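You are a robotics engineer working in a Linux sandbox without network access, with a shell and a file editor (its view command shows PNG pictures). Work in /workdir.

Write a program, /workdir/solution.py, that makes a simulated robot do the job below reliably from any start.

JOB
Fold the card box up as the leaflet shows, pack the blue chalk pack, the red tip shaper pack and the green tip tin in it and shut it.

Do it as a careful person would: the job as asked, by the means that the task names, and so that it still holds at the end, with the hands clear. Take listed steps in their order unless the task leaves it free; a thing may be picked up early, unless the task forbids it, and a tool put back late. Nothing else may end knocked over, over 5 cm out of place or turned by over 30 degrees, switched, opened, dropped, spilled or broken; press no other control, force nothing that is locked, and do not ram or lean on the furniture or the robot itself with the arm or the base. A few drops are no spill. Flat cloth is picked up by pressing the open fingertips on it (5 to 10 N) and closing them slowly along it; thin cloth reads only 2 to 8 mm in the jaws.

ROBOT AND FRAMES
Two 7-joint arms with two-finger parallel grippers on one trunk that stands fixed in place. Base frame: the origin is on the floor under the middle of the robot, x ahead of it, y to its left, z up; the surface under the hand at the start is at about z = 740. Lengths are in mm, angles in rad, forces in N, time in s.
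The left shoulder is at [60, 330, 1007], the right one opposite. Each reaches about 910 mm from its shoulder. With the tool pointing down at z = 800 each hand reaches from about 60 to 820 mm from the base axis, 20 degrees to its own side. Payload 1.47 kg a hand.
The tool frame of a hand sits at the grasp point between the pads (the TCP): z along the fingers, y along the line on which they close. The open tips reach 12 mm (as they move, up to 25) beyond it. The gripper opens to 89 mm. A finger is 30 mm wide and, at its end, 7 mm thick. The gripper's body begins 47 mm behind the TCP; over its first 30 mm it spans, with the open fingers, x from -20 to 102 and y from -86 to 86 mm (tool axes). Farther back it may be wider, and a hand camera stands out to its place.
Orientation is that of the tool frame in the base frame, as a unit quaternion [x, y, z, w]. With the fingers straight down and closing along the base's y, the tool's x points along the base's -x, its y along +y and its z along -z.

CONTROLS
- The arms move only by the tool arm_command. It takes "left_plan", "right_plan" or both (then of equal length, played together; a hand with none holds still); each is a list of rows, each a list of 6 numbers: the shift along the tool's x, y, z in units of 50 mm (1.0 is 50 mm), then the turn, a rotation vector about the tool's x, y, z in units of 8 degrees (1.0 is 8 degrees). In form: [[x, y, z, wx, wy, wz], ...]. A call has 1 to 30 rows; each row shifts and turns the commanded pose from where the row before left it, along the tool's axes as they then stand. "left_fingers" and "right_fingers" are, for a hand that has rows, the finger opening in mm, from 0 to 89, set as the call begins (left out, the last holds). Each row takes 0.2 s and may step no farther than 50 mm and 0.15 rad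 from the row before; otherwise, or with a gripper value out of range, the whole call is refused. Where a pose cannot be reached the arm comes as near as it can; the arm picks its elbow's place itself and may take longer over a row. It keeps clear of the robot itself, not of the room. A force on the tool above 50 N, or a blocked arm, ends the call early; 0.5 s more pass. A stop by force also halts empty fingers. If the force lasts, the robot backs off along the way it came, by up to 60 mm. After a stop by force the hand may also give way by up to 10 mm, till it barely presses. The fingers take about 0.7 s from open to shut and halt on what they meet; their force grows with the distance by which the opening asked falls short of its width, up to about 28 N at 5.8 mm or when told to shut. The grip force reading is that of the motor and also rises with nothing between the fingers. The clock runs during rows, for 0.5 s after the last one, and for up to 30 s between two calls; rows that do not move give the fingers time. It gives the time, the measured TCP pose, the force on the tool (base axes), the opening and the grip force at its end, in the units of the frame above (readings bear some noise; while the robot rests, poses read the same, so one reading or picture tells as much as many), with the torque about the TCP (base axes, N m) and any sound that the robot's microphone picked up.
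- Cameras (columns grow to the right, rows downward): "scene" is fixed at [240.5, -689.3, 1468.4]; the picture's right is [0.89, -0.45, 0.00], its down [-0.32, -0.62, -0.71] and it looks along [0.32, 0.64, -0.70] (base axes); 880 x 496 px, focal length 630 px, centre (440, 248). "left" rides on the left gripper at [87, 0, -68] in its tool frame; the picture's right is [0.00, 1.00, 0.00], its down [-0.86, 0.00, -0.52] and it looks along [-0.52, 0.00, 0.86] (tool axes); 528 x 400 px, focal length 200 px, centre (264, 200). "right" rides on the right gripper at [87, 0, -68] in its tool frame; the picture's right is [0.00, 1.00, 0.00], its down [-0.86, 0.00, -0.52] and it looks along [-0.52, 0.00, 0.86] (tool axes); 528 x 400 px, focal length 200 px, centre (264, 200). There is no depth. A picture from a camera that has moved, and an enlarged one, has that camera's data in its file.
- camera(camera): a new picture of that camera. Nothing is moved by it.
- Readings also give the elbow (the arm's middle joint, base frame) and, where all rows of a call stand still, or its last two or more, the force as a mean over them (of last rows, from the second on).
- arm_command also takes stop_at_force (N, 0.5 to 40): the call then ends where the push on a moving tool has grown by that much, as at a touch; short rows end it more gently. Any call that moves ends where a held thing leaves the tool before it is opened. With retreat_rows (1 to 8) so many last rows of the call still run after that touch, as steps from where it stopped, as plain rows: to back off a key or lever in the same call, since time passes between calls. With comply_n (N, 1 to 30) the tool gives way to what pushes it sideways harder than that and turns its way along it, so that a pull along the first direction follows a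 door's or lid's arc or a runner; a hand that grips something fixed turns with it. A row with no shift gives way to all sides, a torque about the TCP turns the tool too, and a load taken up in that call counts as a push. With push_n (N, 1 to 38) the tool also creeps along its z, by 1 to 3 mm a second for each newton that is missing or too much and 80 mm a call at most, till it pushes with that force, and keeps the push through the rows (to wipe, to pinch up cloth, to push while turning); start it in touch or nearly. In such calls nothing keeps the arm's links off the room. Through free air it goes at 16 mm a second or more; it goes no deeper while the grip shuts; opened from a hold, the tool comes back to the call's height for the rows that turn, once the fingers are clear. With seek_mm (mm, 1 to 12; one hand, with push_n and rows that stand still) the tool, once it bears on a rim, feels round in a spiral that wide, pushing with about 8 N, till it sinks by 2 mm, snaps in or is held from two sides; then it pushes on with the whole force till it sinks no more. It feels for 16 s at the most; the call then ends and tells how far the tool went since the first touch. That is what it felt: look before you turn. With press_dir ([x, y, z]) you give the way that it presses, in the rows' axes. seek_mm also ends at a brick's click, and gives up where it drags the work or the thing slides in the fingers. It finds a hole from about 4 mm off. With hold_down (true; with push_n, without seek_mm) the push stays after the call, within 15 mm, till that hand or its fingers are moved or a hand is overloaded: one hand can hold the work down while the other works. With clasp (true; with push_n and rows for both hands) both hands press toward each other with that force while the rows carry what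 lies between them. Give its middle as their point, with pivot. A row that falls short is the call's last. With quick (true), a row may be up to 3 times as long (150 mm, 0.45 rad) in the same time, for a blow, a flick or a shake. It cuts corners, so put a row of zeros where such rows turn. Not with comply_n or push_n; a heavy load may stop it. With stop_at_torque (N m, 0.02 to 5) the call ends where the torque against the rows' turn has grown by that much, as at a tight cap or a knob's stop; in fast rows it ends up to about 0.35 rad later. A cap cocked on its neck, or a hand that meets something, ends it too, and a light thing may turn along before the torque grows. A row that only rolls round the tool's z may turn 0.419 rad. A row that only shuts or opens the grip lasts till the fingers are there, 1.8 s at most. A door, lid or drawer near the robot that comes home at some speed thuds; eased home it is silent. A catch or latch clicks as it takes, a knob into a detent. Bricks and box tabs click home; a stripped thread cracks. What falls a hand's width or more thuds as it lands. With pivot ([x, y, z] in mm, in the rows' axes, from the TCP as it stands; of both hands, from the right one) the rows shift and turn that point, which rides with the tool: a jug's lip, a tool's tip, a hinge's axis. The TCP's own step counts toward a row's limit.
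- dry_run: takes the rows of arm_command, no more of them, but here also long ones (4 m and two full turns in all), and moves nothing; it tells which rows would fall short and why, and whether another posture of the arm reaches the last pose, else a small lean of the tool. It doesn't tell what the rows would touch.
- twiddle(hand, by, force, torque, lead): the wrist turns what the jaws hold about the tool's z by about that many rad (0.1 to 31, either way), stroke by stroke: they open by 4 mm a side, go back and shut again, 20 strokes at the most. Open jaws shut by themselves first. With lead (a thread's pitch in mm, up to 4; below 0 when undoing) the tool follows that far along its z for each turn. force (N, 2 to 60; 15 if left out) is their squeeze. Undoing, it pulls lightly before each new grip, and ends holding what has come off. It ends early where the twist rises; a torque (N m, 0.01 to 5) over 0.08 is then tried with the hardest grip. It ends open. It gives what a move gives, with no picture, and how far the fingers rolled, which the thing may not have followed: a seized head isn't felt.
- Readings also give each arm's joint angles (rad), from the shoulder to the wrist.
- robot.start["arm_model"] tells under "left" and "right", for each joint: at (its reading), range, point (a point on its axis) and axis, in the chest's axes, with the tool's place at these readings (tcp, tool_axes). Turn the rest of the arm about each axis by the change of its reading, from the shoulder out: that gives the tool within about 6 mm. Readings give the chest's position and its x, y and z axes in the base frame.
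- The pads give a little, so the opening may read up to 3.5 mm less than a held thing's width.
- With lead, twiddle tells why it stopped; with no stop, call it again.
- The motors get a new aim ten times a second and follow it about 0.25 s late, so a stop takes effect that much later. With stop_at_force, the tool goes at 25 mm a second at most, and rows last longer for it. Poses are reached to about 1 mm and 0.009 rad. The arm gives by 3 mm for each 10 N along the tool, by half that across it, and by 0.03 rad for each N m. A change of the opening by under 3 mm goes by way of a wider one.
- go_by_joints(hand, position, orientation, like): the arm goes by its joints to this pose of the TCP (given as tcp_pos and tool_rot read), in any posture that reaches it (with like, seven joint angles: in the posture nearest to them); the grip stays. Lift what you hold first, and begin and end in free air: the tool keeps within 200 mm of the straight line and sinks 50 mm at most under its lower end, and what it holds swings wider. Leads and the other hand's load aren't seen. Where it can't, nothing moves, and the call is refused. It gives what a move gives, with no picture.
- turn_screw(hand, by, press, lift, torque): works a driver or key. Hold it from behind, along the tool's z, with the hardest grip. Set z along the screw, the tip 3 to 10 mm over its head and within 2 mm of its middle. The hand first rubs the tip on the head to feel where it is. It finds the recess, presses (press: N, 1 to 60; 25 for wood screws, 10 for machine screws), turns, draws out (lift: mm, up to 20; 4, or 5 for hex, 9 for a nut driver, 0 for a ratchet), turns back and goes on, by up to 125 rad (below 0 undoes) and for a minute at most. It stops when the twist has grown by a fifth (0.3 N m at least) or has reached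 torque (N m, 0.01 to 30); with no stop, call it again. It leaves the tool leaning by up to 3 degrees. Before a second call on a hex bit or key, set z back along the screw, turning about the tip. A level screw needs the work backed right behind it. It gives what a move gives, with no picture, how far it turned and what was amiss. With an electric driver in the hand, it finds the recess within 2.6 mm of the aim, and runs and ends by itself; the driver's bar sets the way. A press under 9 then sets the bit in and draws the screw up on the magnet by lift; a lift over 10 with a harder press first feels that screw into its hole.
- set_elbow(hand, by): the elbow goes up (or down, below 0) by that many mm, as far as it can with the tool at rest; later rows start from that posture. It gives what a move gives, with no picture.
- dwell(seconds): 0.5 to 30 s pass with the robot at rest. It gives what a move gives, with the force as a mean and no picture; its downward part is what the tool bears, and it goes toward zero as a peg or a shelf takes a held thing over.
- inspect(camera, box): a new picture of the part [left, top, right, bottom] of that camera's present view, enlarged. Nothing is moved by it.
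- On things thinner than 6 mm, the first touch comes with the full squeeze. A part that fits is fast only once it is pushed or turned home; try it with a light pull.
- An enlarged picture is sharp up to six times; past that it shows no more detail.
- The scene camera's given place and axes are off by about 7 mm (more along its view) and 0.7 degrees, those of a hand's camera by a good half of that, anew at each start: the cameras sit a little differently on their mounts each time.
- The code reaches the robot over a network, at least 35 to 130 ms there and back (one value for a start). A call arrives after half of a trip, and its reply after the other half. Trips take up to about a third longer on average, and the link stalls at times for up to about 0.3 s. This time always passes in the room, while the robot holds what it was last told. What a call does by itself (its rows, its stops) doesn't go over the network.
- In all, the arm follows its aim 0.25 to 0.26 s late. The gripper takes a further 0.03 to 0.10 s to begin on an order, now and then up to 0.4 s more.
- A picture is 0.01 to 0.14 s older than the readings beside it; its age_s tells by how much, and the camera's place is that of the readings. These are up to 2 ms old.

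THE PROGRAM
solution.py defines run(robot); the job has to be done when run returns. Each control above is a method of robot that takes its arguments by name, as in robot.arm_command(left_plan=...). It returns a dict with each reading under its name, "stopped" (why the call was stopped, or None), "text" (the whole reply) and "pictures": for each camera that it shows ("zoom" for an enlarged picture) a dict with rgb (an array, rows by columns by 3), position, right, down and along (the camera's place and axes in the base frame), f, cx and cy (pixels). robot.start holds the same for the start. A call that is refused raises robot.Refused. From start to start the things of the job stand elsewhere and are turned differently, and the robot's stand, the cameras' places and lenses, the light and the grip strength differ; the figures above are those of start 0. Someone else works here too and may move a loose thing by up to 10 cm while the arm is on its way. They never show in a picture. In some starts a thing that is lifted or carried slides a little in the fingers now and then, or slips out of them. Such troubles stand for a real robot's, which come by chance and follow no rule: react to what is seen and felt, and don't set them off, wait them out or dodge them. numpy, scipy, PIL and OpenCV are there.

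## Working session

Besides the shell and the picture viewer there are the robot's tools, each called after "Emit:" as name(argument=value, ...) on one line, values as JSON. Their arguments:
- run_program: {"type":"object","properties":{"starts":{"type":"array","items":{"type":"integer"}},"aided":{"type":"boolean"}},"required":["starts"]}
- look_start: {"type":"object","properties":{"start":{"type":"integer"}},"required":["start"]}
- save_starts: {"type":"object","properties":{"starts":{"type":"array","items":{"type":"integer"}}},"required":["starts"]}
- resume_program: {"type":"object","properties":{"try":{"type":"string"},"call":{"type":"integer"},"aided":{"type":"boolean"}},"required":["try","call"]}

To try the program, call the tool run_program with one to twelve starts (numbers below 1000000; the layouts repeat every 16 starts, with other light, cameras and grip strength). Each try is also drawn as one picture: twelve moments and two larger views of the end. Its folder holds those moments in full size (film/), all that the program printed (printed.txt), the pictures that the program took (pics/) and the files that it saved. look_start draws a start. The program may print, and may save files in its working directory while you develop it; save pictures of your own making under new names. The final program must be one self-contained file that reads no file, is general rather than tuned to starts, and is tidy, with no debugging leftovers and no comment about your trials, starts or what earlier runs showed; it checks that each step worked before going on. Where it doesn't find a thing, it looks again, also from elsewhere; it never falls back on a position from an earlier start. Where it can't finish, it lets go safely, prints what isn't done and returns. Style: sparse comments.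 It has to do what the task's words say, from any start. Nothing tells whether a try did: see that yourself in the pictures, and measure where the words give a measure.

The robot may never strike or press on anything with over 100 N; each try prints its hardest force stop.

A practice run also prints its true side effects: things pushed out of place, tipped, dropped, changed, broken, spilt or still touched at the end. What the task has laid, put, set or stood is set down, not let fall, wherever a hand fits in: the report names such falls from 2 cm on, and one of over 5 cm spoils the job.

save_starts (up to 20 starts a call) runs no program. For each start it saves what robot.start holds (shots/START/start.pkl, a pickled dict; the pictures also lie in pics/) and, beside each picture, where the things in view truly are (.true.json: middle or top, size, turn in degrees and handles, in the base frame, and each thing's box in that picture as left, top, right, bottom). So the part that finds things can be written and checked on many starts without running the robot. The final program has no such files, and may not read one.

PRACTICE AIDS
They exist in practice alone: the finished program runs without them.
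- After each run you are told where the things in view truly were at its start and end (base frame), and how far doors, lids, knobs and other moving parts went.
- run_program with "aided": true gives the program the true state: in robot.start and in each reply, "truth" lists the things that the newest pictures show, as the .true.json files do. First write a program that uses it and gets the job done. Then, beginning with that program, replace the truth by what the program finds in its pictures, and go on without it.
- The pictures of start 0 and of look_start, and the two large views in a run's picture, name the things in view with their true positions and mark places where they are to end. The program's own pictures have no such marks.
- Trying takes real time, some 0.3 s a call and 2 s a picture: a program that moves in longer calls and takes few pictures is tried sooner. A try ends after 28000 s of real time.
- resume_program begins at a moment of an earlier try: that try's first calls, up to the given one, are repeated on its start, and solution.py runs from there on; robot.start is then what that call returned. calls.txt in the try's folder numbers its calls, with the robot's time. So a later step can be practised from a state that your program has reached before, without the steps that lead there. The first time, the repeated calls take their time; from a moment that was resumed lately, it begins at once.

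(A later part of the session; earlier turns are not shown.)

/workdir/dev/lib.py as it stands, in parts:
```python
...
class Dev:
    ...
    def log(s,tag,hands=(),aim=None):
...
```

```bash
mkdir -p /workdir/src; cd /workdir; cat > src/a_arms.py <<'E'
"""Fold the card box as its leaflet shows, pack the three things and shut the lid.

Places are (u, v, z) in mm: u to the right, v ahead, z above the table. Folding moves are written in the
box's own frame: its origin under the middle of the base, v toward the lid. Angles are in degrees.
"""
import cv2
import numpy as np
from scipy.optimize import least_squares
from scipy.spatial.transform import Rotation as Rot

RIGHT, LEFT = 1, -1
HAND = {RIGHT: "right", LEFT: "left"}
U, V, Z = np.eye(3)
TO_BASE = Rot.from_euler("z", -90, degrees=True)
TABLE_TOP = np.array([0.0, 0.0, 740.0])
EASY_JOINTS = [0.3, 0.0, 0.0, 2.25, 0.0, 0.92, 0.3]
ARM_REACH, WRIST = 700, 267


class Failed(Exception):
    """A step could not be done."""


def vec(*values):
    return np.array(values, float)


def sin(deg):
    return np.sin(np.radians(deg))


def cos(deg):
    return np.cos(np.radians(deg))


def wrap(deg, period=360):
    return (deg + period / 2) % period - period / 2


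def turn(axis, deg):
    return Rot.from_rotvec(np.radians(deg) * np.asarray(axis, float))


def tool(camera, lean=None, deg=0):
    """Fingers down with the camera on the given side, then the wrist leaned over toward `lean`."""
    rot = Rot.from_matrix(np.stack([camera, np.cross(-Z, camera), -Z], 1))
    if lean is None:
        return rot
    axis = np.cross(Z, lean)
    return turn(axis / np.linalg.norm(axis), deg) * rot


def tip(opening=0):
    """The middle between the fingertips, in tool axes."""
    return vec(0, 0, np.sqrt(55 ** 2 - (opening / 2 - 9) ** 2) - 30.04)


def pad(rot, side, opening):
    """The end of the pad of the finger that is on the given side."""
    return tip(opening) + V * np.sign(rot.apply(V) @ side) * opening / 2


def at(place, rot, point=None):
    """The tool pose that puts a point of the tool (the shut tips if none is given) at a place."""
    return np.asarray(place, float) - rot.apply(tip() if point is None else point), rot


class Frame:
    def __init__(self, origin=(0, 0, 0), rot=Rot.identity()):
        self.origin, self.rot = np.asarray(origin, float), rot

    @classmethod
    def flat(cls, state):
        return cls((state["u"], state["v"], 0), turn(Z, state["yaw"]))

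    def out(self, pose):
        return self.origin + self.rot.apply(pose[0]), self.rot * pose[1]

    def into(self, pose):
        return self.rot.inv().apply(pose[0] - self.origin), self.rot.inv() * pose[1]


BASE = Frame(TABLE_TOP, TO_BASE)


class Arms:
    """Moves the hands along ways that are given in the present frame."""

    def __init__(self, robot):
        self.robot = robot
        self.reading = robot.start
        self.frame = Frame()
        self.aim = {h: self.measured(h) for h in HAND}

    def read(self, h, name):
        return self.reading[f"{HAND[h]}_{name}"]

    def measured(self, h):
        return BASE.into((np.array(self.read(h, "tcp_pos")), Rot.from_quat(self.read(h, "tool_rot"))))

    def pose(self, h):
        return self.frame.into(self.measured(h))

    def force(self, h):
        return (TO_BASE * self.frame.rot).inv().apply(self.read(h, "ft_force"))

    def opening(self, h):
        return self.read(h, "grip_width")

    def wait(self, seconds):
        self.reading = self.robot.dwell(seconds=seconds)

    def rows(self, start, poses):
        rows = []
        for pose in poses:
            shift, rot = Frame(*start).into(pose)
            rows.append([float(x) for x in (*shift / 50, *rot.as_rotvec(degrees=True) / 8)])
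            start = pose
        return rows

    def go(self, ways, fingers=None, step=40, swivel=0.13, loaded=False, **options):
        """Play one way per hand and return why it stopped, if it did.

        A loaded move goes on from the commanded pose, so the arm's give doesn't pile up as force.
        """
        ways = {h: [self.frame.out(p) for p in (way if isinstance(way, list) else [way])] for h, way in ways.items()}
        legs = max(map(len, ways.values()))
        for h, way in ways.items():
            ways[h] = [self.aim[h] if loaded else self.measured(h)] + way + way[-1:] * (legs - len(way))
        track = {h: way[:1] for h, way in ways.items()}
        for leg in range(legs):
            moves = {h: Frame(*way[leg]).into(way[leg + 1]) for h, way in ways.items()}
            n = max(1, *(int(np.ceil(max(np.linalg.norm(p) / step, r.magnitude() / swivel))) for p, r in moves.values()))
            for h, (shift, rot) in moves.items():
                start = Frame(*ways[h][leg])
                track[h] += [start.out((shift * k / n, Rot.from_rotvec(rot.as_rotvec() * k / n))) for k in range(1, n + 1)]
        done, total = 0, len(track[h]) - 1
        while done < total:
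            plans = {f"{HAND[h]}_plan": self.rows(t[done], t[done + 1:done + 31]) for h, t in track.items()}
            grips = {f"{HAND[h]}_fingers": float(w) for h, w in (fingers or {}).items()}
            self.reading = self.robot.arm_command(**plans, **grips, **options)
            stopped = self.reading["stopped"]
            if stopped:
                self.aim = {h: self.measured(h) for h in HAND}
                return stopped
            done += 30
        for h in ways:
            self.aim[h] = self.measured(h) if "push_n" in options else track[h][-1]
        return None

    def push(self, ways, newtons, along=-Z, **options):
        h = next(iter(ways))
        direction = [float(x) for x in self.pose(h)[1].inv().apply(along)]
        return self.go(ways, push_n=newtons, press_dir=direction, **options)

    def swing(self, h, pose):
        """A way to a pose on which the wrist rolls within its range."""
        def heading(rot):
            x = (self.frame.rot * rot).apply(U)
            return ((np.degrees(np.arctan2(-x[0], x[1])) * h + 140) % 360 - 140) * h

        (p0, r0), (p1, r1) = self.pose(h), pose
        roll = heading(r1) - heading(r0)
        rest = ((turn(Z, roll) * r0).inv() * r1).as_rotvec()
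        return [(p0 + (p1 - p0) * k, turn(Z, roll * k) * r0 * Rot.from_rotvec(rest * k))
                for k in np.linspace(0, 1, 9)[1:]]

    def ease(self, h):
        """Unwind the arm's joints without moving the hand."""
        if np.abs(np.subtract(self.read(h, "joint angles"), EASY_JOINTS))[[0, 2, 4]].max() > 0.6:
            try:
                self.reading = self.robot.go_by_joints(hand=HAND[h], position=self.read(h, "tcp_pos"),
                                                       orientation=self.read(h, "tool_rot"), like=EASY_JOINTS)
            except self.robot.Refused:
                return
            self.aim[h] = self.measured(h)

    def reaches(self, h, pose):
        place, rot = self.frame.out(pose)
        return np.linalg.norm(place - rot.apply(Z) * WRIST - vec(330 * h, 60, 267)) < ARM_REACH
E
cat > src/b_sight.py <<'E'


def mirrored(half):
    return half + [(-u, v) for u, v in reversed(half)]


def box_panels():
    """Name: (parent, a point of the crease, the way from the crease into the panel, outline) on the flat blank."""
    panels = {
        "base": (None, None, None, mirrored([(86.5, -66.5), (86.5, 66.5)])),
        "front": ("base", (0, -66.5), -V, mirrored([(87.5, -109.7), (87.5, -66.5)])),
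        "top": ("front", (0, -109.7), -V, mirrored([(83, -116.3), (83, -109.7)])),
        "inner": ("top", (0, -116.3), -V, mirrored([(80.5, -156), (83, -116.3)])),
        "back": ("base", (0, 66.5), V, mirrored([(87.5, 66.5), (87.5, 109.7)])),
        "lid": ("back", (0, 109.7), V, mirrored([(82, 109.7), (82, 232.7)])),
        "flap": ("lid", (0, 232.7), V, mirrored([(77, 232.7), (66, 268)])),
    }
    for h, name in HAND.items():
        for part, parent, crease, way, outline in (
                ("side", "base", (86.5, 0), U * h, [(86.5, -63.3), (129.7, -63.3), (129.7, 63.3), (86.5, 63.3)]),
                ("front ear", name + " side", (0, -63.3), -V,
                 [(89.3, -63.3), (128.2, -63.3), (128.2, -98), (118.5, -118), (89.3, -118)]),
                ("back ear", name + " side", (0, 63.3), V,
                 [(89.3, 63.3), (128.2, 63.3), (128.2, 94), (118.5, 113), (89.3, 113)]),
                ("wing", "lid", (82, 0), U * h,
                 [(82, 115), (90, 117), (100, 125), (110, 140), (118, 155), (118, 213), (82, 227)])):
            panels[f"{name} {part}"] = (parent, (crease[0] * h, crease[1]), way, [(u * h, v) for u, v in outline])
    return panels


PANELS = box_panels()
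FLAT = {name: 0.0 for name in PANELS if name != "base"}
MIDDLE = vec(0, 55, 0)
THINGS = {"red tip shaper pack": (72, 34, 20), "blue chalk pack": (54, 28, 25), "green tip tin": (45, 45, 19)}
RED, BLUE, TIN = THINGS


def prism(outline, low, high):
    return np.array([(u, v, z) for z in (low, high) for u, v in outline], float)


SLABS = {name: prism(panel[3], 0, 3) for name, panel in PANELS.items()}


def spin(axis, deg):
    return cv2.Rodrigues(np.radians(deg) * np.asarray(axis, float))[0]


def box_solids(state):
    """The corners of each panel for a place of the box and an angle of each crease."""
    placed = {"base": (spin(Z, state["yaw"]), vec(state["u"], state["v"], 0))}
    for name, (parent, crease, way, _) in PANELS.items():
        if parent:
            rot, shift = placed[parent]
            hinge, fold = vec(*crease, 1.5), spin((way[1], -way[0], 0), state[name])
            placed[name] = rot @ fold, shift + rot @ (hinge - fold @ hinge)
    return [SLABS[name] @ rot.T + shift for name, (rot, shift) in placed.items()]


def thing_solids(state):
    length, width, height = state["size"]
    if state["round"]:
        outline = [(length / 2 * cos(a), width / 2 * sin(a)) for a in range(0, 360, 20)]
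    else:
        outline = mirrored([(length / 2, -width / 2), (length / 2, width / 2)])
    return [prism(outline, 0, height) @ spin(Z, state["yaw"]).T + vec(state["u"], state["v"], state["z"])]


def gripper_solids(opening):
    """Blocks that cover the gripper, in tool axes."""
    def block(x, y0, y1, z0, z1):
        return prism([(-x, y0), (x, y0), (x, y1), (-x, y1)], z0, z1)

    half, end = opening / 2, tip(opening)[2]
    solids = [block(42, -66, 66, -70, -40)]
    for s in (1, -1):
        solids += [block(19, s * (half - 4), s * (half + 18), end - 50, end + 4),
                   block(22, s * (half * 0.5 - 4), s * (half + 44), -50, end - 38)]
    return solids


class View:
    """A picture, its camera and what each pixel's colour says."""

    def __init__(self, name, picture, fix, cast=None, hand=None):
        self.name, self.fix = name, fix
        self.origin = TO_BASE.inv().apply(picture["position"] - TABLE_TOP)
        self.axes = TO_BASE.inv().apply(np.array([picture[k] for k in ("right", "down", "along")]))
        self.f, self.centre = picture["f"], vec(picture["cx"], picture["cy"]) - 0.5
        rgb = cv2.GaussianBlur(np.asarray(picture["rgb"], np.float32), (0, 0), 0.8) + 6
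        self.light = np.log(rgb.mean(2))
        self.open = np.ones(rgb.shape[:2], bool)
        if hand:
            pose, opening = hand
            solids = [Frame(*pose).rot.apply(s) + pose[0] for s in gripper_solids(opening)]
            self.open = self.shadow(solids) == 0
        red, blue = np.log(rgb[..., 0] / rgb[..., 1]), np.log(rgb[..., 2] / rgb[..., 1])
        if cast is None:
            bright = self.light > np.percentile(self.light, 40)
            tan = bright & (red > 0.07) & (red < 0.24) & (blue < -0.16) & (blue > -0.36)
            cast = vec(np.median(red[tan]) - 0.13, np.median(blue[tan]) + 0.24) if tan.sum() > 3000 else vec(0, 0)
        self.cast = cast
        self.red, self.blue = red - np.float32(cast[0]), blue - np.float32(cast[1])
        self.tan = np.clip(0.75 * self.red - 0.65 * self.blue, -0.05, 0.3)
        self.hues = {RED: self.red + self.blue * 0.8 > 0.13,
                     BLUE: (self.blue > 0.04) & (self.blue - self.red > 0.2),
                     TIN: (self.red + self.blue * 0.5 < -0.42) & (self.blue < -0.15)}
        self.card = (self.tan > 0.16) & (self.red > 0) & ~self.hues[RED]
        self.table = (self.red < -0.06) & (self.blue < -0.05) & ~self.hues[TIN]
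        packs = cv2.dilate((self.hues[RED] | self.hues[BLUE] | self.hues[TIN]).astype(np.uint8), np.ones((5, 5))) > 0
        self.clear = self.open & ~packs

    def project(self, points, fix=None):
        fix = self.fix if fix is None else fix
        seen = (points - self.origin) @ (cv2.Rodrigues(np.radians(fix[3:]))[0] @ self.axes).T + fix[:3]
        return self.centre + self.f * seen[..., :2] / np.maximum(seen[..., 2:], 5)

    def shadow(self, solids, scale=1.0):
        """The pixels that the solids cover."""
        mask = np.zeros([int(n * scale) for n in self.light.shape], np.uint8)
        for solid in solids:
            corners = np.clip((self.project(solid) + 0.5) * scale - 0.5, -2e4, 2e4)
            cv2.fillConvexPoly(mask, cv2.convexHull((corners * 16).astype(np.int32)), 1, shift=4)
        return mask

    def sample(self, image, pixels):
        pixels = pixels.astype(np.float32)
        return cv2.remap(image.astype(np.float32), pixels[..., 0], pixels[..., 1], cv2.INTER_LINEAR)

    def outline(self, solids):
        """Points along the solids' common outline, as (solid, corner, corner, share), with outward normals."""
        first = np.cumsum([0] + [len(s) for s in solids])
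        pixels = self.project(np.concatenate(solids))
        marks = []
        for k in range(len(solids)):
            hull = first[k] + cv2.convexHull(pixels[first[k]:first[k + 1]].astype(np.float32), returnPoints=False)[:, 0]
            for a, b in zip(hull, np.roll(hull, -1)):
                n = min(int(np.linalg.norm(pixels[b] - pixels[a]) / 3), 60)
                marks += [(a, b, (i + 0.5) / n) for i in range(n)]
        a, b, share = np.array(marks).reshape(-1, 3).T
        a, b, share = a.astype(int), b.astype(int), share[:, None]
        along = pixels[b] - pixels[a]
        normals = along[:, ::-1] * vec(1, -1) / np.linalg.norm(along, axis=1, keepdims=True)
        corners = np.concatenate(solids)
        spots = self.project(corners[a] * (1 - share) + corners[b] * share)
        probes = spots[:, None] + normals[:, None] * vec(-2.5, 1, 2.5, 4)[:, None]
        covered = self.sample(self.shadow(solids, 3), probes * 3 + 1) > 0.5
        keep = covered[:, 0] & ~covered[:, 1:].any(1)
        return a[keep], b[keep], share[keep], spots[keep], normals[keep]

    def rim(self, solids, reach):
        """Where the card's rim really lies across the solids' outline."""
        a, b, share, spots, normals = self.outline(solids)
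        if not len(a):
            return a, b, share, spots, normals, np.zeros(0, bool)
        steps = np.arange(-reach - 3, reach + 3.01, 0.5)
        probes = spots[:, None] + normals[:, None] * steps[:, None]
        seen = self.sample(self.clear, probes)[:, np.abs(steps) <= 4].min(1) > 0.9
        tan = self.sample(self.tan, probes)
        drop = sum(tan[:, 6 - k:len(steps) - 6 - k] - tan[:, 6 + k:len(steps) - 6 + k] for k in range(1, 6)) / 5
        best = np.clip(np.argmax(drop * (1 - 0.3 * (steps[6:-6] / reach) ** 2), 1), 1, drop.shape[1] - 2)
        before, peak, after = (drop[np.arange(len(best)), best + k] for k in (-1, 0, 1))
        offset = steps[6 + best] + 0.25 * np.clip((after - before) / np.maximum(2 * peak - before - after, 1e-4), -2, 2)
        spots = spots + normals * offset[:, None]
        return a[seen], b[seen], share[seen], spots[seen], normals[seen], peak[seen] > 0.05


def plan_view(views, score, height, cell=4):
    """The views' scores summed over a level grid, and the grid."""
    grid = np.stack([*np.meshgrid(np.arange(-700, 700, cell), np.arange(0, 1040, cell))], -1).astype(float)
    points = np.dstack([grid, np.full(grid.shape[:2], float(height))])
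    total = np.zeros(grid.shape[:2], np.float32)
    for view in views:
        ahead = (points - view.origin) @ view.axes[2] > 50
        total += view.sample(score(view) * view.open, view.project(points)) * ahead
    return total, grid


def find_blank(views):
    """Search the whole table for the flat blank."""
    top, grid = plan_view(views, lambda view: view.card * 1.0 - view.table, 3)
    top, best = np.clip(top, -1, 1), (-np.inf,)
    for yaw in range(-180, 180, 4):
        centre = -turn(Z, yaw).apply(MIDDLE)
        shape = np.zeros((129, 129), np.uint8)
        for solid in box_solids(dict(FLAT, u=centre[0], v=centre[1], yaw=yaw)):
            cv2.fillConvexPoly(shape, cv2.convexHull(np.round(solid[:, :2] / 4 + 64).astype(np.int32)), 1)
        shape = 2.0 * shape - cv2.dilate(shape, np.ones((9, 9)))
        _, score, _, (col, row) = cv2.minMaxLoc(cv2.filter2D(top, -1, shape, borderType=cv2.BORDER_CONSTANT))
        best = max(best, (score / np.abs(shape).sum(), *(grid[row, col] + centre[:2]), yaw))
    return dict(FLAT, u=best[1], v=best[2], yaw=best[3]) if best[0] > 0.35 else None


def climb(score, state, steps, rounds):
    """Improve the named entries of a state one by one, with ever smaller steps."""
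    best = score(state)
    for k in range(rounds):
        for _ in range(6):
            before = best
            for name, step in steps.items():
                for sign in (1, -1):
                    trial = {**state, name: state[name] + sign * step / 2 ** k}
                    value = score(trial)
                    if value > best:
                        state, best = trial, value
                        break
            if best == before:
                break
    return state, best


def fit_rim(views, state, spread, reaches=(8, 4, 2.5), calibrate=False):
    """Fit the box's outline to the card's rim; `spread` names what is free and how far it is trusted.

    Returns the new state and the share of the outline that lies on the rim.
    """
    names, start = list(spread), state
    fixes = {view.name: view.fix for view in views} if calibrate else {}
    trust = np.concatenate([list(spread.values())] + [[4, 4, 4, 0.5, 0.5, 0.5]] * len(fixes))
    prior = np.concatenate([[start[name] for name in names]] + [np.zeros(6)] * len(fixes))
    x = np.concatenate([prior[:len(names)], *fixes.values()])

    def misses(x):
        corners = np.concatenate(box_solids({**start, **dict(zip(names, x))}))
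        fix = dict(zip(fixes, x[len(names):].reshape(-1, 6)))
        return np.concatenate([
            ((view.project(corners[a] * (1 - share) + corners[b] * share, fix.get(view.name)) - spots) * normals).sum(1)[hit]
            for view, (a, b, share, spots, normals, hit) in zip(views, rims)])

    for reach in reaches:
        rims = [view.rim(box_solids(state), reach) for view in views]
        soft = reach / 4

        def residuals(x):
            miss = misses(x) / soft
            return np.concatenate([np.sign(miss) * np.sqrt(np.log1p(miss ** 2)) * 0.5, (x - prior) / trust])

        x = least_squares(residuals, x, x_scale=trust, diff_step=None, max_nfev=12).x
        state = {**start, **dict(zip(names, x))}
        for fix, new in zip(fixes.values(), x[len(names):].reshape(-1, 6)):
            fix[:] = new
    return state, (np.abs(misses(x)) < 1.2).sum() / max(sum(len(rim[0]) for rim in rims), 60)
E
cat > dev/t1.py <<'E'
import pickle,json,glob,time,sys
exec(open('src/a_arms.py').read()+open('src/b_sight.py').read())
np.set_printoptions(precision=1,suppress=True,linewidth=200)
def draw(view,rgb,solids,k=2):
    im=cv2.resize(rgb,None,fx=k,fy=k,interpolation=cv2.INTER_CUBIC)
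    im[cv2.resize((~view.open).astype(np.uint8),None,fx=k,fy=k,interpolation=0)>0,2]=120
    for s in solids:
        q=(view.project(s)+.5)*k-.5;n=len(q)//2
        cv2.polylines(im,[(q[n:]*16).astype(np.int32)],True,(255,0,255),1,cv2.LINE_AA,4)
    return im
if __name__=='__main__':
  for i in range(int(sys.argv[1]),int(sys.argv[2])):
    s=pickle.load(open(f'shots/{i}/start.pkl','rb'));T={}
    for f in glob.glob(f'shots/{i}/pics/*.true.json'):
        for t in json.load(open(f))['things']: T[t['name']]=t
    class R: start=s
    A=Arms(R);t0=time.time()
    views=[View(n,p,np.zeros(6),hand=None if n=='scene' else (A.measured(1 if n=='right' else -1),s[n+'_grip_width'])) for n,p in s['pictures'].items()]
    b=find_blank(views);t1=time.time();tb=T['card box'];true=vec(-tb['centre'][1],tb['centre'][0],tb['yaw']+90)
    e=lambda b:vec(b['u']-true[0],b['v']-true[1],wrap(b['yaw']-true[2]))
    c,q=fit_rim(views,b,dict(u=30,v=30,yaw=10),calibrate=True)
    print(i,e(b),e(c),round(q,2),'t %.1f %.1f'%(t1-t0,time.time()-t1),[v.fix for v in views][1:],np.round([v.cast for v in views],2).tolist()[1:])
    if i==3:cv2.imwrite('view/t1.png',np.hstack([draw(v,s['pictures'][v.name]['rgb'],box_solids(c)) for v in views if v.name!='scene'])[...,::-1])
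E
python dev/t1.py 0 18
```

```text
0 [-0.7  4.9  2. ] [-1.6  1.3  0.7] 0.9 t 3.3 1.4 [array([ 2.3,  3.2, -6.9,  0. , -0.1,  0.3]), array([ 2.5, -3.6,  3.4, -0.5, -0.2,  0.1])] [[-0.04, 0.03], [-0.02, 0.02]]
1 [-4.4 -1.9  0. ] [-1.9 -1.3  0.5] 0.99 t 3.0 1.2 [array([ -2.2,  -0. , -10.3,  -0.5,   0. ,   0. ]), array([-0.8,  0.6,  1.1,  0.2,  0.4,  0.3])] [[-0.03, 0.01], [-0.02, 0.01]]
2 [-1.8  1.4  2. ] [-2.5 -1.5  0.1] 0.91 t 2.7 0.9 [array([-0.6,  1.3, -1.4, -0.2, -0.2,  0. ]), array([ 1.8, -0.3, -5.3, -0.4, -0.4, -0. ])] [[-0.02, -0.02], [0.01, -0.02]]
3 [-4.8  0.1  0. ] [ 1.1 -8.5 -0.3] 0.76 t 2.6 1.3 [array([ 3.5, -1.2, -6.3, -0.6,  0.2, -0.2]), array([ 5.9,  3.4, -2.4, -0.1,  0.4, -0.2])] [[-0.01, 0.02], [0.01, 0.01]]
4 [-5.2 -4.9  0. ] [ 3.  -4.6 -0.7] 0.86 t 2.5 1.7 [array([ 0.4,  4.7, -8.2, -0.4,  0.3, -0.4]), array([-0.5,  1.9,  3.6, -0.1,  0.2, -0.1])] [[-0.01, -0.03], [-0.01, -0.01]]
5 [-1.8 -3.7  1. ] [ -4.  -10.5  -0.2] 0.84 t 2.5 1.1 [array([ 1.9,  6.2, -8.9, -0.8,  0.2,  0.1]), array([-1.4,  0.9, -2.6, -0.1, -0.1,  0. ])] [[-0.01, 0.06], [-0.02, 0.05]]
6 [-1.4 -3.8  1. ] [ 0.3 -4.  -0.4] 0.89 t 2.5 0.9 [array([-0.5,  1.5,  2.3,  0. , -0.3, -0.3]), array([ 0.8,  0.1, -4. ,  0.2, -0.1, -0. ])] [[0.01, -0.0], [-0.03, 0.02]]
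7 [ 2.2 -5.9 -2. ] [ 2.7 -3.3  0.1] 0.93 t 2.3 1.0 [array([-1.1,  0.1, -2.7,  0.2, -0. , -0.1]), array([ 0.3,  2.2,  0.8,  0.2,  0.2, -0.3])] [[-0.04, -0.0], [-0.04, 0.01]]
8 [6.8 1.1 0. ] [ 6.1 -4.4 -0.5] 0.88 t 2.3 1.0 [array([ 0.2,  0.3, -6.7, -0.3, -0.1,  0. ]), array([ 4.3,  2.8, -1.9, -0.3,  0.7, -0.5])] [[-0.04, 0.0], [-0.05, 0.01]]
9 [0.6 2.5 1. ] [ 2.5 -2.8  0.4] 0.93 t 2.2 1.1 [array([ 5.9,  3.7, -4.3, -0. , -0.2, -0.5]), array([ 5.6, -0.1, -0.6, -0.5, -0.1, -0.2])] [[0.03, -0.02], [0.02, -0.02]]
10 [-4.2 -0.6  1. ] [-0.3 -0.1 -0.2] 0.94 t 2.0 0.8 [array([-0.3, -0.5,  5.2,  0.1,  0.1,  0. ]), array([-0. , -0.1, -3.3,  0.1,  0.1, -0.1])] [[-0.01, 0.0], [-0.04, 0.03]]
11 [ 4.4 -6.8  0. ] [ 7.8 -5.7 -0.6] 0.9 t 1.9 0.7 [array([ 3. ,  2.7, -0.6, -0.1,  0.3, -0. ]), array([ 5.5,  0.9, -9.1,  0.1,  0.3, -0.3])] [[0.03, -0.02], [-0.01, -0.02]]
12 [-1.8 -0.9  1. ] [-2.3 -3.6 -0.1] 0.76 t 1.9 1.0 [array([ 1. ,  0.5, -3.6, -0.1, -0.1, -0. ]), array([-3.5,  2. , -1.3, -0.2,  0.2, -0.1])] [[-0.02, -0.03], [0.02, -0.02]]
13 [3.4 5.2 1. ] [-3.2 -2.1 -0.2] 0.92 t 2.0 1.0 [array([-4.7,  1.5,  1.7, -0.4, -0.5,  0.1]), array([-4.3, -0.7, -5.4, -0.3, -0.3,  0. ])] [[0.0, 0.01], [0.03, -0.0]]
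14 [-8.2 -7.9  0. ] [-1.9 -7.6 -0.2] 0.89 t 1.9 0.7 [array([-0.1,  5.2, -5.9, -0.5,  0.2,  0.2]), array([ 0.4, -0.2,  1.9, -0.1,  0.6,  0.2])] [[-0.02, -0.01], [0.03, -0.01]]
15 [-4.1 -7.6  1. ] [-0.  -5.7 -0.1] 0.93 t 1.9 0.6 [array([ 1.3,  2. , -0. ,  0. , -0.2,  0.3]), array([ 0.8,  1.2, -2.6, -0.1,  0. , -0.3])] [[0.01, 0.02], [-0.05, 0.02]]
16 [ 1.6 -2.2 -2. ] [ 2.4 -1.5  0. ] 0.92 t 1.9 0.7 [array([ 3.8,  2.7, -3.6, -0. , -0.2,  0.1]), array([ 6.4, -2.7, -0.4, -0.3, -0.1,  0.1])] [[0.02, 0.0], [-0.01, 0.0]]
17 [-0.4 -1.9  0. ] [3.2 1.  0.2] 0.94 t 1.9 0.7 [array([ 0.3, -2.6,  2.1,  0.1,  0.1, -0.3]), array([ 0.7, -1.7, -3.7,  0.2, -0.1,  0. ])] [[0.01, 0.01], [-0.02, 0.03]]
```

View /workdir/view/t1.png

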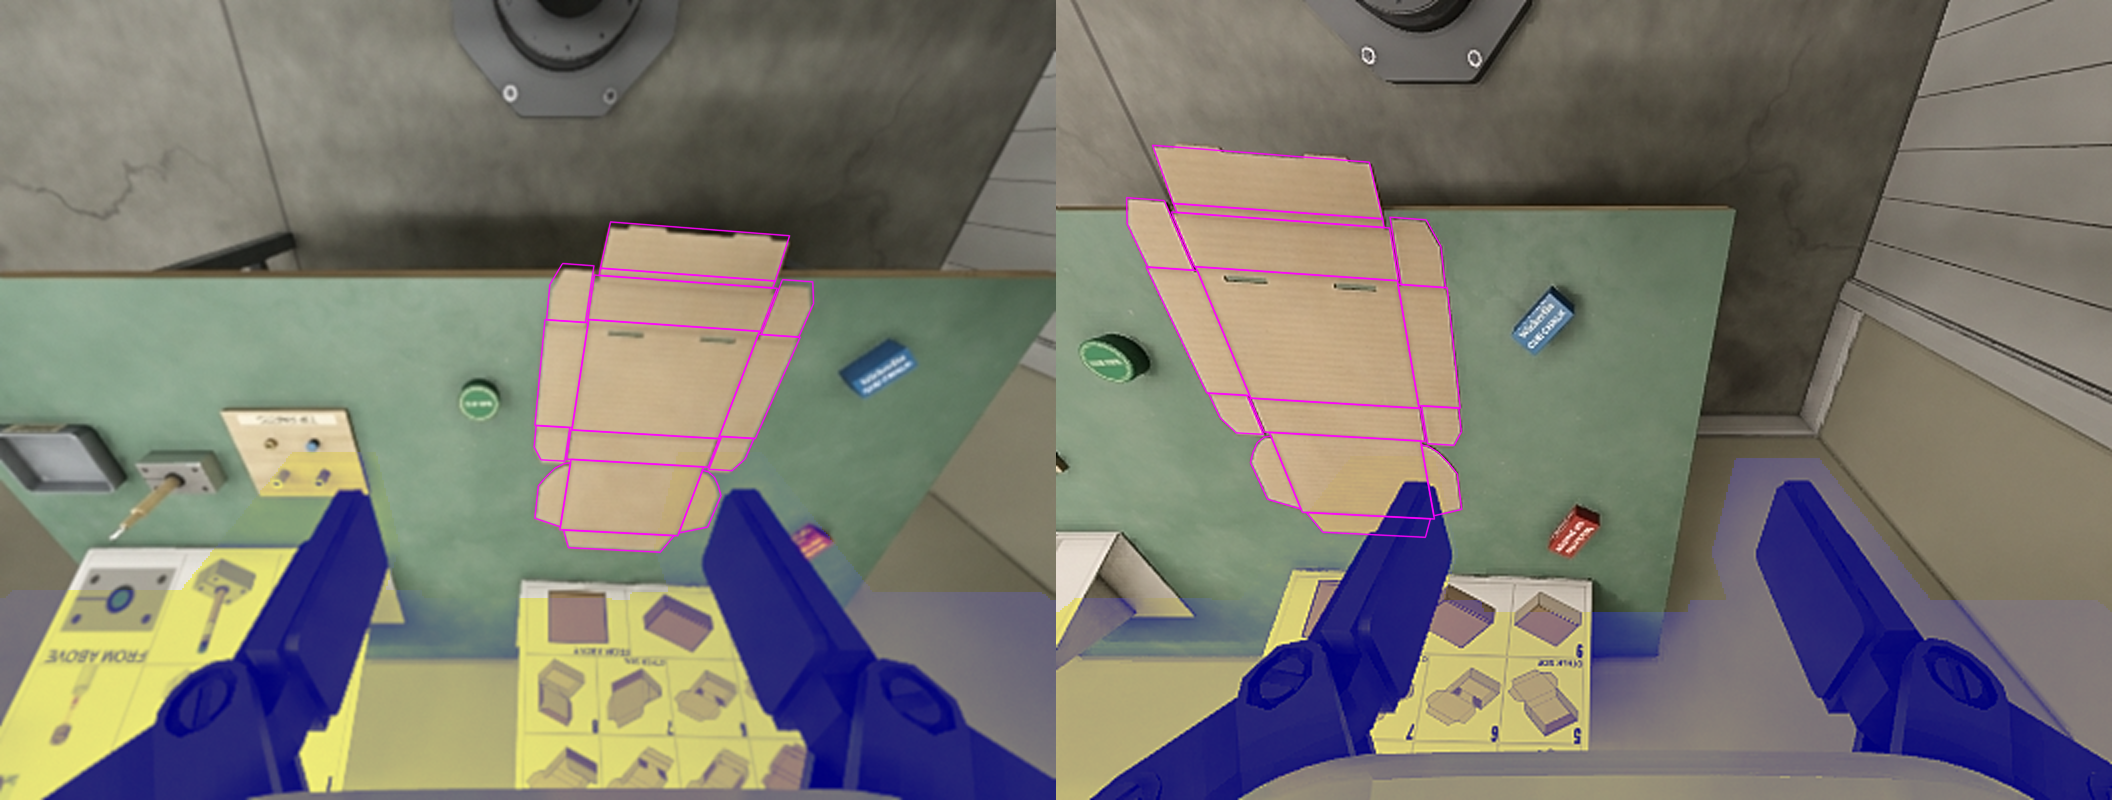

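```bash
cd /workdir; python - <<'E'
exec(open('dev/t1.py').read().split("if __name__")[0])
out=[]
for i,cam,box in((3,'right',(260,100,420,200)),(3,'left',(20,60,180,160)),(12,'left',(60,60,220,160))):
    s=pickle.load(open(f'shots/{i}/start.pkl','rb'));p=s['pictures'][cam];v=View(cam,p,np.zeros(6))
    l,t,r,b=box
    a=cv2.resize(p['rgb'][t:b,l:r],None,fx=4,fy=4,interpolation=0)
    c=cv2.resize(np.uint8((v.tan[t:b,l:r]+.05)/.35*255),None,fx=4,fy=4,interpolation=0)
    out.append(np.vstack([a,np.dstack([c]*3)]))
cv2.imwrite('view/t1.png',np.hstack(out)[...,::-1])
E
```

```text
(no output)
```

View /workdir/view/t1.png

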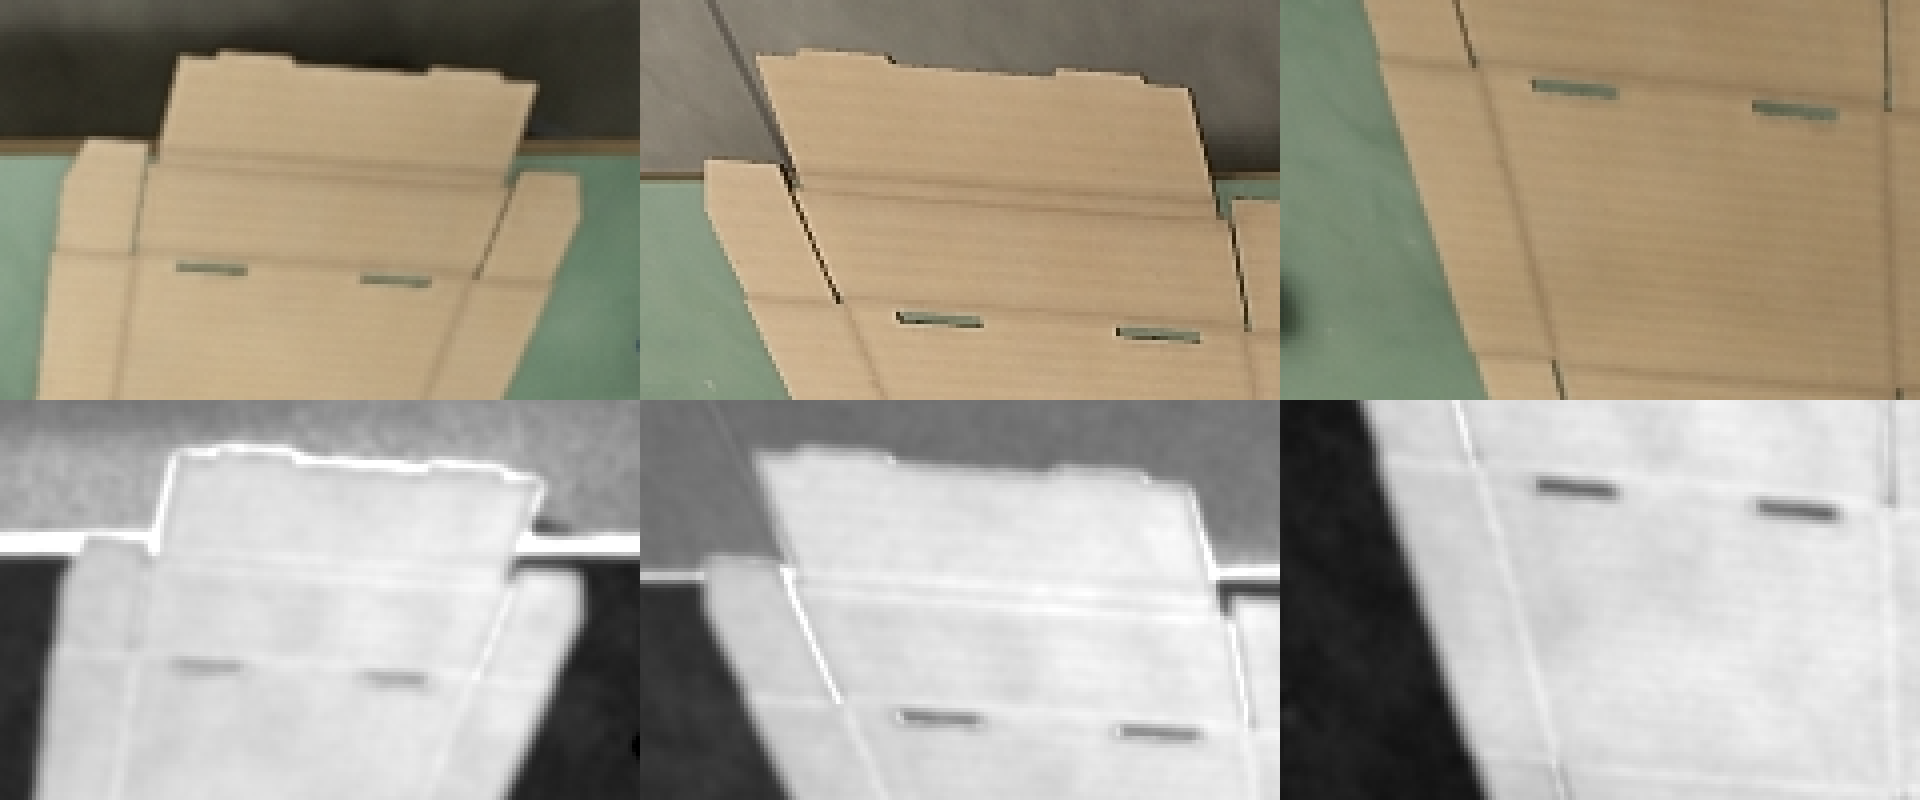

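```bash
cd /workdir; for r in 023 024 025; do echo "== $r"; sed -n '/^def run/,$p' runs/${r}_start11/solution.py; tail -n 14 runs/${r}_start11/printed.txt | cut -c1-170; done; echo; grep -h -E "side|nudge|ear|press|scoop|drag|shove" runs/02[01]_start11/printed.txt | cut -c1-150 | head -40
```

```text
== 023
def run(robot):
    d=Dev(robot);d.pic('scene');d.setbox();d.show=('LS','RS','LFE','RFE','FW','WT','IW')
    unhold(d,-1);hold(d,-1,(-20,38),ori(V,A(-.5,.85,0),24),16)
    shove(d,-1,70);unhold(d,-1);grip(d,-1);d.pic('left');d.setbox()
    h=1;O=lambda t:ori(U*h,-V,t)
    roll_front(d,h)
    d.go({h:[(A(0,-58,12+tipz(w:=36)),O(4)),(A(0,-60,10+tipz(10)),O(0))]},w={h:18},step=4,loaded=True,tag='close')
    d.go({h:[(A(0,-60,10+tipz(10)),O(0))]*5},w={h:0},loaded=True,tag='squeeze')
    d.pic('right','z',[200,100,380,320])
    p,R=A(0,-60,10+tipz(10)),O(0)
    for k in range(1,6):
        d.go({h:(p+Z*3*k,R)},loaded=True,tag=f'up{k}')
    print(d.r['right_grasp_force'])
    d.pic('right','b')
211s left: R(1,-131,124) F(1,-1,0) w80 | LS=92 RS=89 LFE=88 RFE=86 FW=43 b(1,3,1,-91,t0)
220s wall: R(-1,-63,64) F(1,-2,3) w45 | LS=92 RS=89 LFE=90 RFE=90 FW=91 WT=57 IW=13 b(1,4,1,-91,t0)
221s roll33: R(-1,-64,58) F(-1,0,4) w37 E3/0 | LS=92 RS=89 LFE=90 RFE=89 FW=86 WT=79 IW=11 b(1,4,1,-91,t0)
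222s roll28: R(-1,-62,50) F(-1,0,4) w37 | LS=92 RS=90 LFE=90 RFE=90 FW=88 WT=97 IW=11 b(1,4,1,-91,t0)
223s roll18: R(-1,-56,45) F(-1,1,6) w37 E3/0 | LS=92 RS=90 LFE=90 RFE=90 FW=88 WT=98 IW=25 b(1,4,1,-91,t0)
225s roll8: R(-1,-51,41) F(-0,0,4) w37 E4/0 | LS=92 RS=90 LFE=90 RFE=90 FW=88 WT=98 IW=35 b(1,4,1,-91,t0)
226s close: R(-1,-54,40) F(0,3,8) w21 E7/1 | LS=92 RS=90 LFE=90 RFE=90 FW=88 WT=98 IW=60 b(1,4,1,-91,t0)
228s squeeze: R(-1,-55,40) F(1,4,7) w21 E7/1 | LS=92 RS=90 LFE=90 RFE=90 FW=88 WT=94 IW=64 b(1,4,1,-91,t0)
229s up1: R(-1,-55,40) F(-1,8,0) w21 E5/1 | LS=92 RS=90 LFE=90 RFE=90 FW=88 WT=93 IW=66 b(2,4,1,-91,t0)
230s up2: R(-1,-55,42) F(-2,9,-3) w19 E5/1 | LS=92 RS=90 LFE=90 RFE=90 FW=88 WT=88 IW=74 b(2,4,2,-91,t1)
231s up3: R(-1,-56,44) F(-2,6,-3) w17 E4/1 | LS=92 RS=90 LFE=90 RFE=90 FW=88 WT=79 IW=88 b(2,4,3,-91,t2)
232s up4: R(-1,-57,45) F(-2,6,-3) w14 E3/0 | LS=92 RS=90 LFE=90 RFE=90 FW=89 WT=73 IW=98 b(2,4,4,-91,t2)
232s up5: R(-1,-58,48) F(-2,5,-5) w11 E3/0 | LS=92 RS=90 LFE=90 RFE=90 FW=90 WT=70 IW=106 b(2,4,5,-91,t3)
15.6
== 024
def run(robot):
    d=Dev(robot);d.pic('right');d.setbox();d.show=('LS','RS','LFE','RFE','FW','WT','IW')
    h=1;O=lambda t:ori(U*h,-V,t)
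    p,R=d.pose(h)
    for k in range(1,7):
        d.go({h:(p-Z*3*k,R)},loaded=True,tag=f'down{k}')
    print(d.r['text'])
    d.go({h:[d.pose(h)]*3},w={h:24},tag='open')
    d.pic('right','b')
    p,R=d.pose(h)
    d.go({h:[(p+A(0,-2,20),O(8)),(p+A(0,-15,55),O(20))]},tag='off')
    d.pic('right','c')
left_elbow: [225.1, 148.1, 1170.4]
right_tcp_pos: [413.5, 2.2, 781.3]
right_tool_rot: [-0.703, 0.711, 0.004, -0.002]
right_ft_force: [-6.0, -6.1, 22.8]
right_wrist_torque: [0.02, 0.21, 0.12]
right_grip_width: 9.0
right_grasp_force: 24.7
right_joint angles: [1.682, 0.607, -0.967, 2.129, 0.735, 0.791, 1.824]
right_elbow: [82.0, -136.3, 1229.9]
right joints allow a turn about the tool's z of: [1.396, -6.109]
chest position: [-1.1, -0.2, 1007.0]
chest axes: [[1.0, 0.0, 0.0011], [0.0, 1.0, 0.0001], [-0.0011, -0.0001, 1.0]]
240s open: R(-1,-63,41) F(0,-0,0) w24 | LS=92 RS=90 LFE=90 RFE=90 FW=90 WT=75 IW=104 b(1,0,1,-91,t0)
242s off: R(-1,-79,86) F(1,-1,-0) w24 E11/0 | LS=92 RS=90 LFE=90 RFE=90 FW=90 WT=75 IW=104 b(1,0,1,-91,t0)
== 025
def run(robot):
    d=Dev(robot);d.pic('right');d.setbox();d.show=('LS','RS','LFE','RFE','FW','WT','IW')
    h=1;O=lambda t:ori(U*h,-V,t);R=O(15)
    d.go({h:[at(A(0,-66,70),R,TIP)]*3},w={h:0},tag='above')
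    d.go({h:at(A(0,-62,53),R,TIP)},tag='near')
    for z in (47,44,41,38,35,32):
        d.go({h:at(A(0,-62,z),R,TIP)},tag=f'z{z}',loaded=True)
    d.go({h:at(A(0,-66,70),R,TIP)},tag='off',loaded=True)
    d.pic('right','c')
    home(d,[1]);unhold(d,-1);home(d,[-1]);d.log('free');d.pic('scene')
243s above: R(-1,-72,94) F(0,-0,0) w0 | LS=92 RS=90 LFE=90 RFE=90 FW=90 WT=76 IW=103 b(0,0,1,-91,t0)
244s near: R(0,-69,76) F(1,0,-0) w0 | LS=92 RS=90 LFE=90 RFE=90 FW=90 WT=76 IW=103 b(0,0,1,-91,t0)
245s z47: R(0,-70,70) F(-1,-0,-0) w0 | LS=92 RS=90 LFE=90 RFE=90 FW=90 WT=76 IW=103 b(0,0,1,-91,t0)
246s z44: R(0,-70,70) F(2,-1,8) w0 [heard: click, click] | LS=92 RS=90 LFE=90 RFE=90 FW=90 WT=81 IW=98 b(0,0,1,-91,t0)
247s z41: R(0,-69,70) F(4,-3,14) w0 E5/0 | LS=92 RS=90 LFE=90 RFE=90 FW=91 WT=81 IW=98 b(0,0,1,-91,t0)
247s z38: R(0,-69,70) F(6,-8,22) w0 E8/0 | LS=92 RS=90 LFE=91 RFE=91 FW=91 WT=81 IW=98 b(0,0,1,-91,t0)
248s z35: R(0,-69,70) F(8,-10,30) w0 E11/0 | LS=92 RS=90 LFE=91 RFE=91 FW=91 WT=81 IW=98 b(0,0,1,-91,t0)
249s z32: R(-0,-69,69) F(10,-10,35) w0 E14/0 | LS=92 RS=90 LFE=91 RFE=91 FW=91 WT=84 IW=96 b(0,0,1,-91,t0)
250s off: R(1,-75,92) F(0,-0,-0) w0 E4/0 | LS=92 RS=90 LFE=90 RFE=90 FW=89 WT=84 IW=95 b(0,0,1,-91,t0)
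258s free: | LS=92 RS=90 LFE=90 RFE=90 FW=89 WT=84 IW=95 b(-3,-4,1,-91,t0)

12s press: R(110,90,27) F(-0,-5,14) w0 E7/0 L(-109,89,27) F(-2,-6,14) w0 E4/0 |  b(1,1,2,-78,t0)
15s drag: R(107,-17,27) F(1,6,14) w0 E5/1 L(-107,28,27) F(-1,5,15) w0 E6/1 |  b(-12,-76,1,-88,t0)
18s dragged: |  b(0,0,2,-88,t0)
59s press: R(68,-19,35) F(2,-5,17) w0 E13/1 | RS=159 RFE=-70 RBE=-70 b(-2,3,1,-90,t0)
62s side: R(114,-21,82) F(-1,-0,0) w0 E8/1 | RS=84 RFE=-33 RBE=-33 b(-2,3,1,-90,t0)
104s press: L(-66,-20,26) F(-10,-9,22) w0 E21/0 | RS=84 RBE=-33 b(1,4,1,-89,t0)
108s side: L(-113,-22,82) F(1,-0,-0) w0 E9/0 | RS=84 RFE=-33 RBE=-33 b(1,4,1,-88,t0)
116s ear: L(-58,-44,34) F(0,-0,-0) w0 | RS=84 RBE=-33 b(1,4,1,-88,t0)
122s nudge: L(-98,-15,51) F(1,0,-0) w0 | RS=84 RFE=-32 RBE=-33 b(1,4,1,-88,t0)
124s nudged: L(-118,-15,93) F(-1,-0,-0) w0 | RS=84 RFE=-32 RBE=-33 b(1,4,1,-88,t0)
148s ear: R(56,-43,33) F(-1,-0,-0) w0 | RS=82 RFE=144 RBE=-33 b(1,1,1,-89,t0)
154s nudge: R(101,-15,48) F(7,-0,4) w0 | RS=92 RFE=73 RBE=-32 b(1,1,1,-89,t0)
155s nudged: R(114,-16,94) F(-1,-0,1) w0 E4/0 | RS=84 RFE=73 RBE=-32 b(1,1,1,-89,t0)
23s press: R(110,91,27) F(3,-5,14) w0 E3/0 L(-108,89,27) F(-4,-6,15) w0 E5/0 |  b(0,0,2,-78,t0)
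27s drag: R(97,-65,27) F(2,6,13) w0 E6/1 L(-114,-18,27) F(-1,6,14) w0 E7/1 |  b(-23,-123,1,-90,t0)
30s dragged: |  b(0,0,2,-90,t0)
46s scoop: R(48,-77,62) F(3,-2,2) w80 | RS=114 RFE=3 b(0,1,1,-90,t0)
60s press: R(66,-15,36) F(6,-5,20) w0 E15/0 | RS=161 RFE=-78 RBE=-78 b(0,2,1,-90,t0)
67s press: R(66,-15,36) F(6,-4,20) w0 | RS=161 RFE=-79 RBE=-79 b(0,2,1,-90,t0)
72s side: R(114,-15,89) F(-0,0,-1) w0 | RS=82 RFE=-45 RBE=-45 b(0,2,1,-90,t0)
92s scoop: L(-48,-81,60) F(-5,-1,-0) w81 | LS=114 RS=84 LFE=6 RBE=-45 b(-1,1,1,-89,t0)
106s press: L(-68,-13,35) F(-5,-7,21) w0 E14/0 | LS=161 RS=84 LFE=-78 LBE=-78 RBE=-45 b(-1,2,1,-89,t0)
113s press: L(-68,-13,35) F(-7,-4,20) w0 | LS=161 RS=84 LFE=-79 LBE=-79 RBE=-45 b(-1,2,1,-89,t0)
118s side: L(-115,-15,90) F(1,0,1) w0 | LS=82 RS=84 LFE=-45 RFE=-45 LBE=-45 RBE=-45 b(-1,2,1,-89,t0)
132s ear: L(-57,-43,33) F(1,0,1) w0 | LS=88 RS=84 LFE=146 LBE=-45 RBE=-45 b(-2,3,1,-89,t0)
138s nudge: L(-102,-16,49) F(-7,0,1) w0 E3/0 | LS=92 RS=84 LFE=86 RFE=-45 LBE=-45 RBE=-45 b(-2,3,1,-89,t0)
140s nudged: L(-115,-14,95) F(1,1,-0) w0 | LS=92 RS=84 LFE=86 RFE=-45 LBE=-45 RBE=-45 b(-2,3,1,-89,t0)
168s ear: R(56,-44,33) F(-1,-0,-0) w0 | LS=92 RS=89 LFE=86 RFE=145 LBE=-45 RBE=-45 b(1,2,1,-89,t0)
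174s nudge: R(101,-15,48) F(3,-1,2) w0 | LS=92 RS=92 LFE=86 RFE=85 LBE=-45 RBE=-45 b(1,3,1,-89,t0)
176s nudged: R(114,-15,95) F(-0,-1,-1) w0 E3/0 | LS=92 RS=92 LFE=86 RFE=85 LBE=-45 RBE=-45 b(1,3,1,-89,t0)
178s shove: L(-19,118,30) F(-2,-13,33) w0 E4/1 | LS=92 RS=92 LFE=85 RFE=84 LBE=-45 RBE=-45 b(4,67,1,-92,t0)
202s scoop: R(-1,-44,111) F(0,-2,-2) w80 | LS=90 RS=89 LFE=89 RFE=89 FW=80 WT=7 IW=6 b(1,2,1,-91,t0)
```

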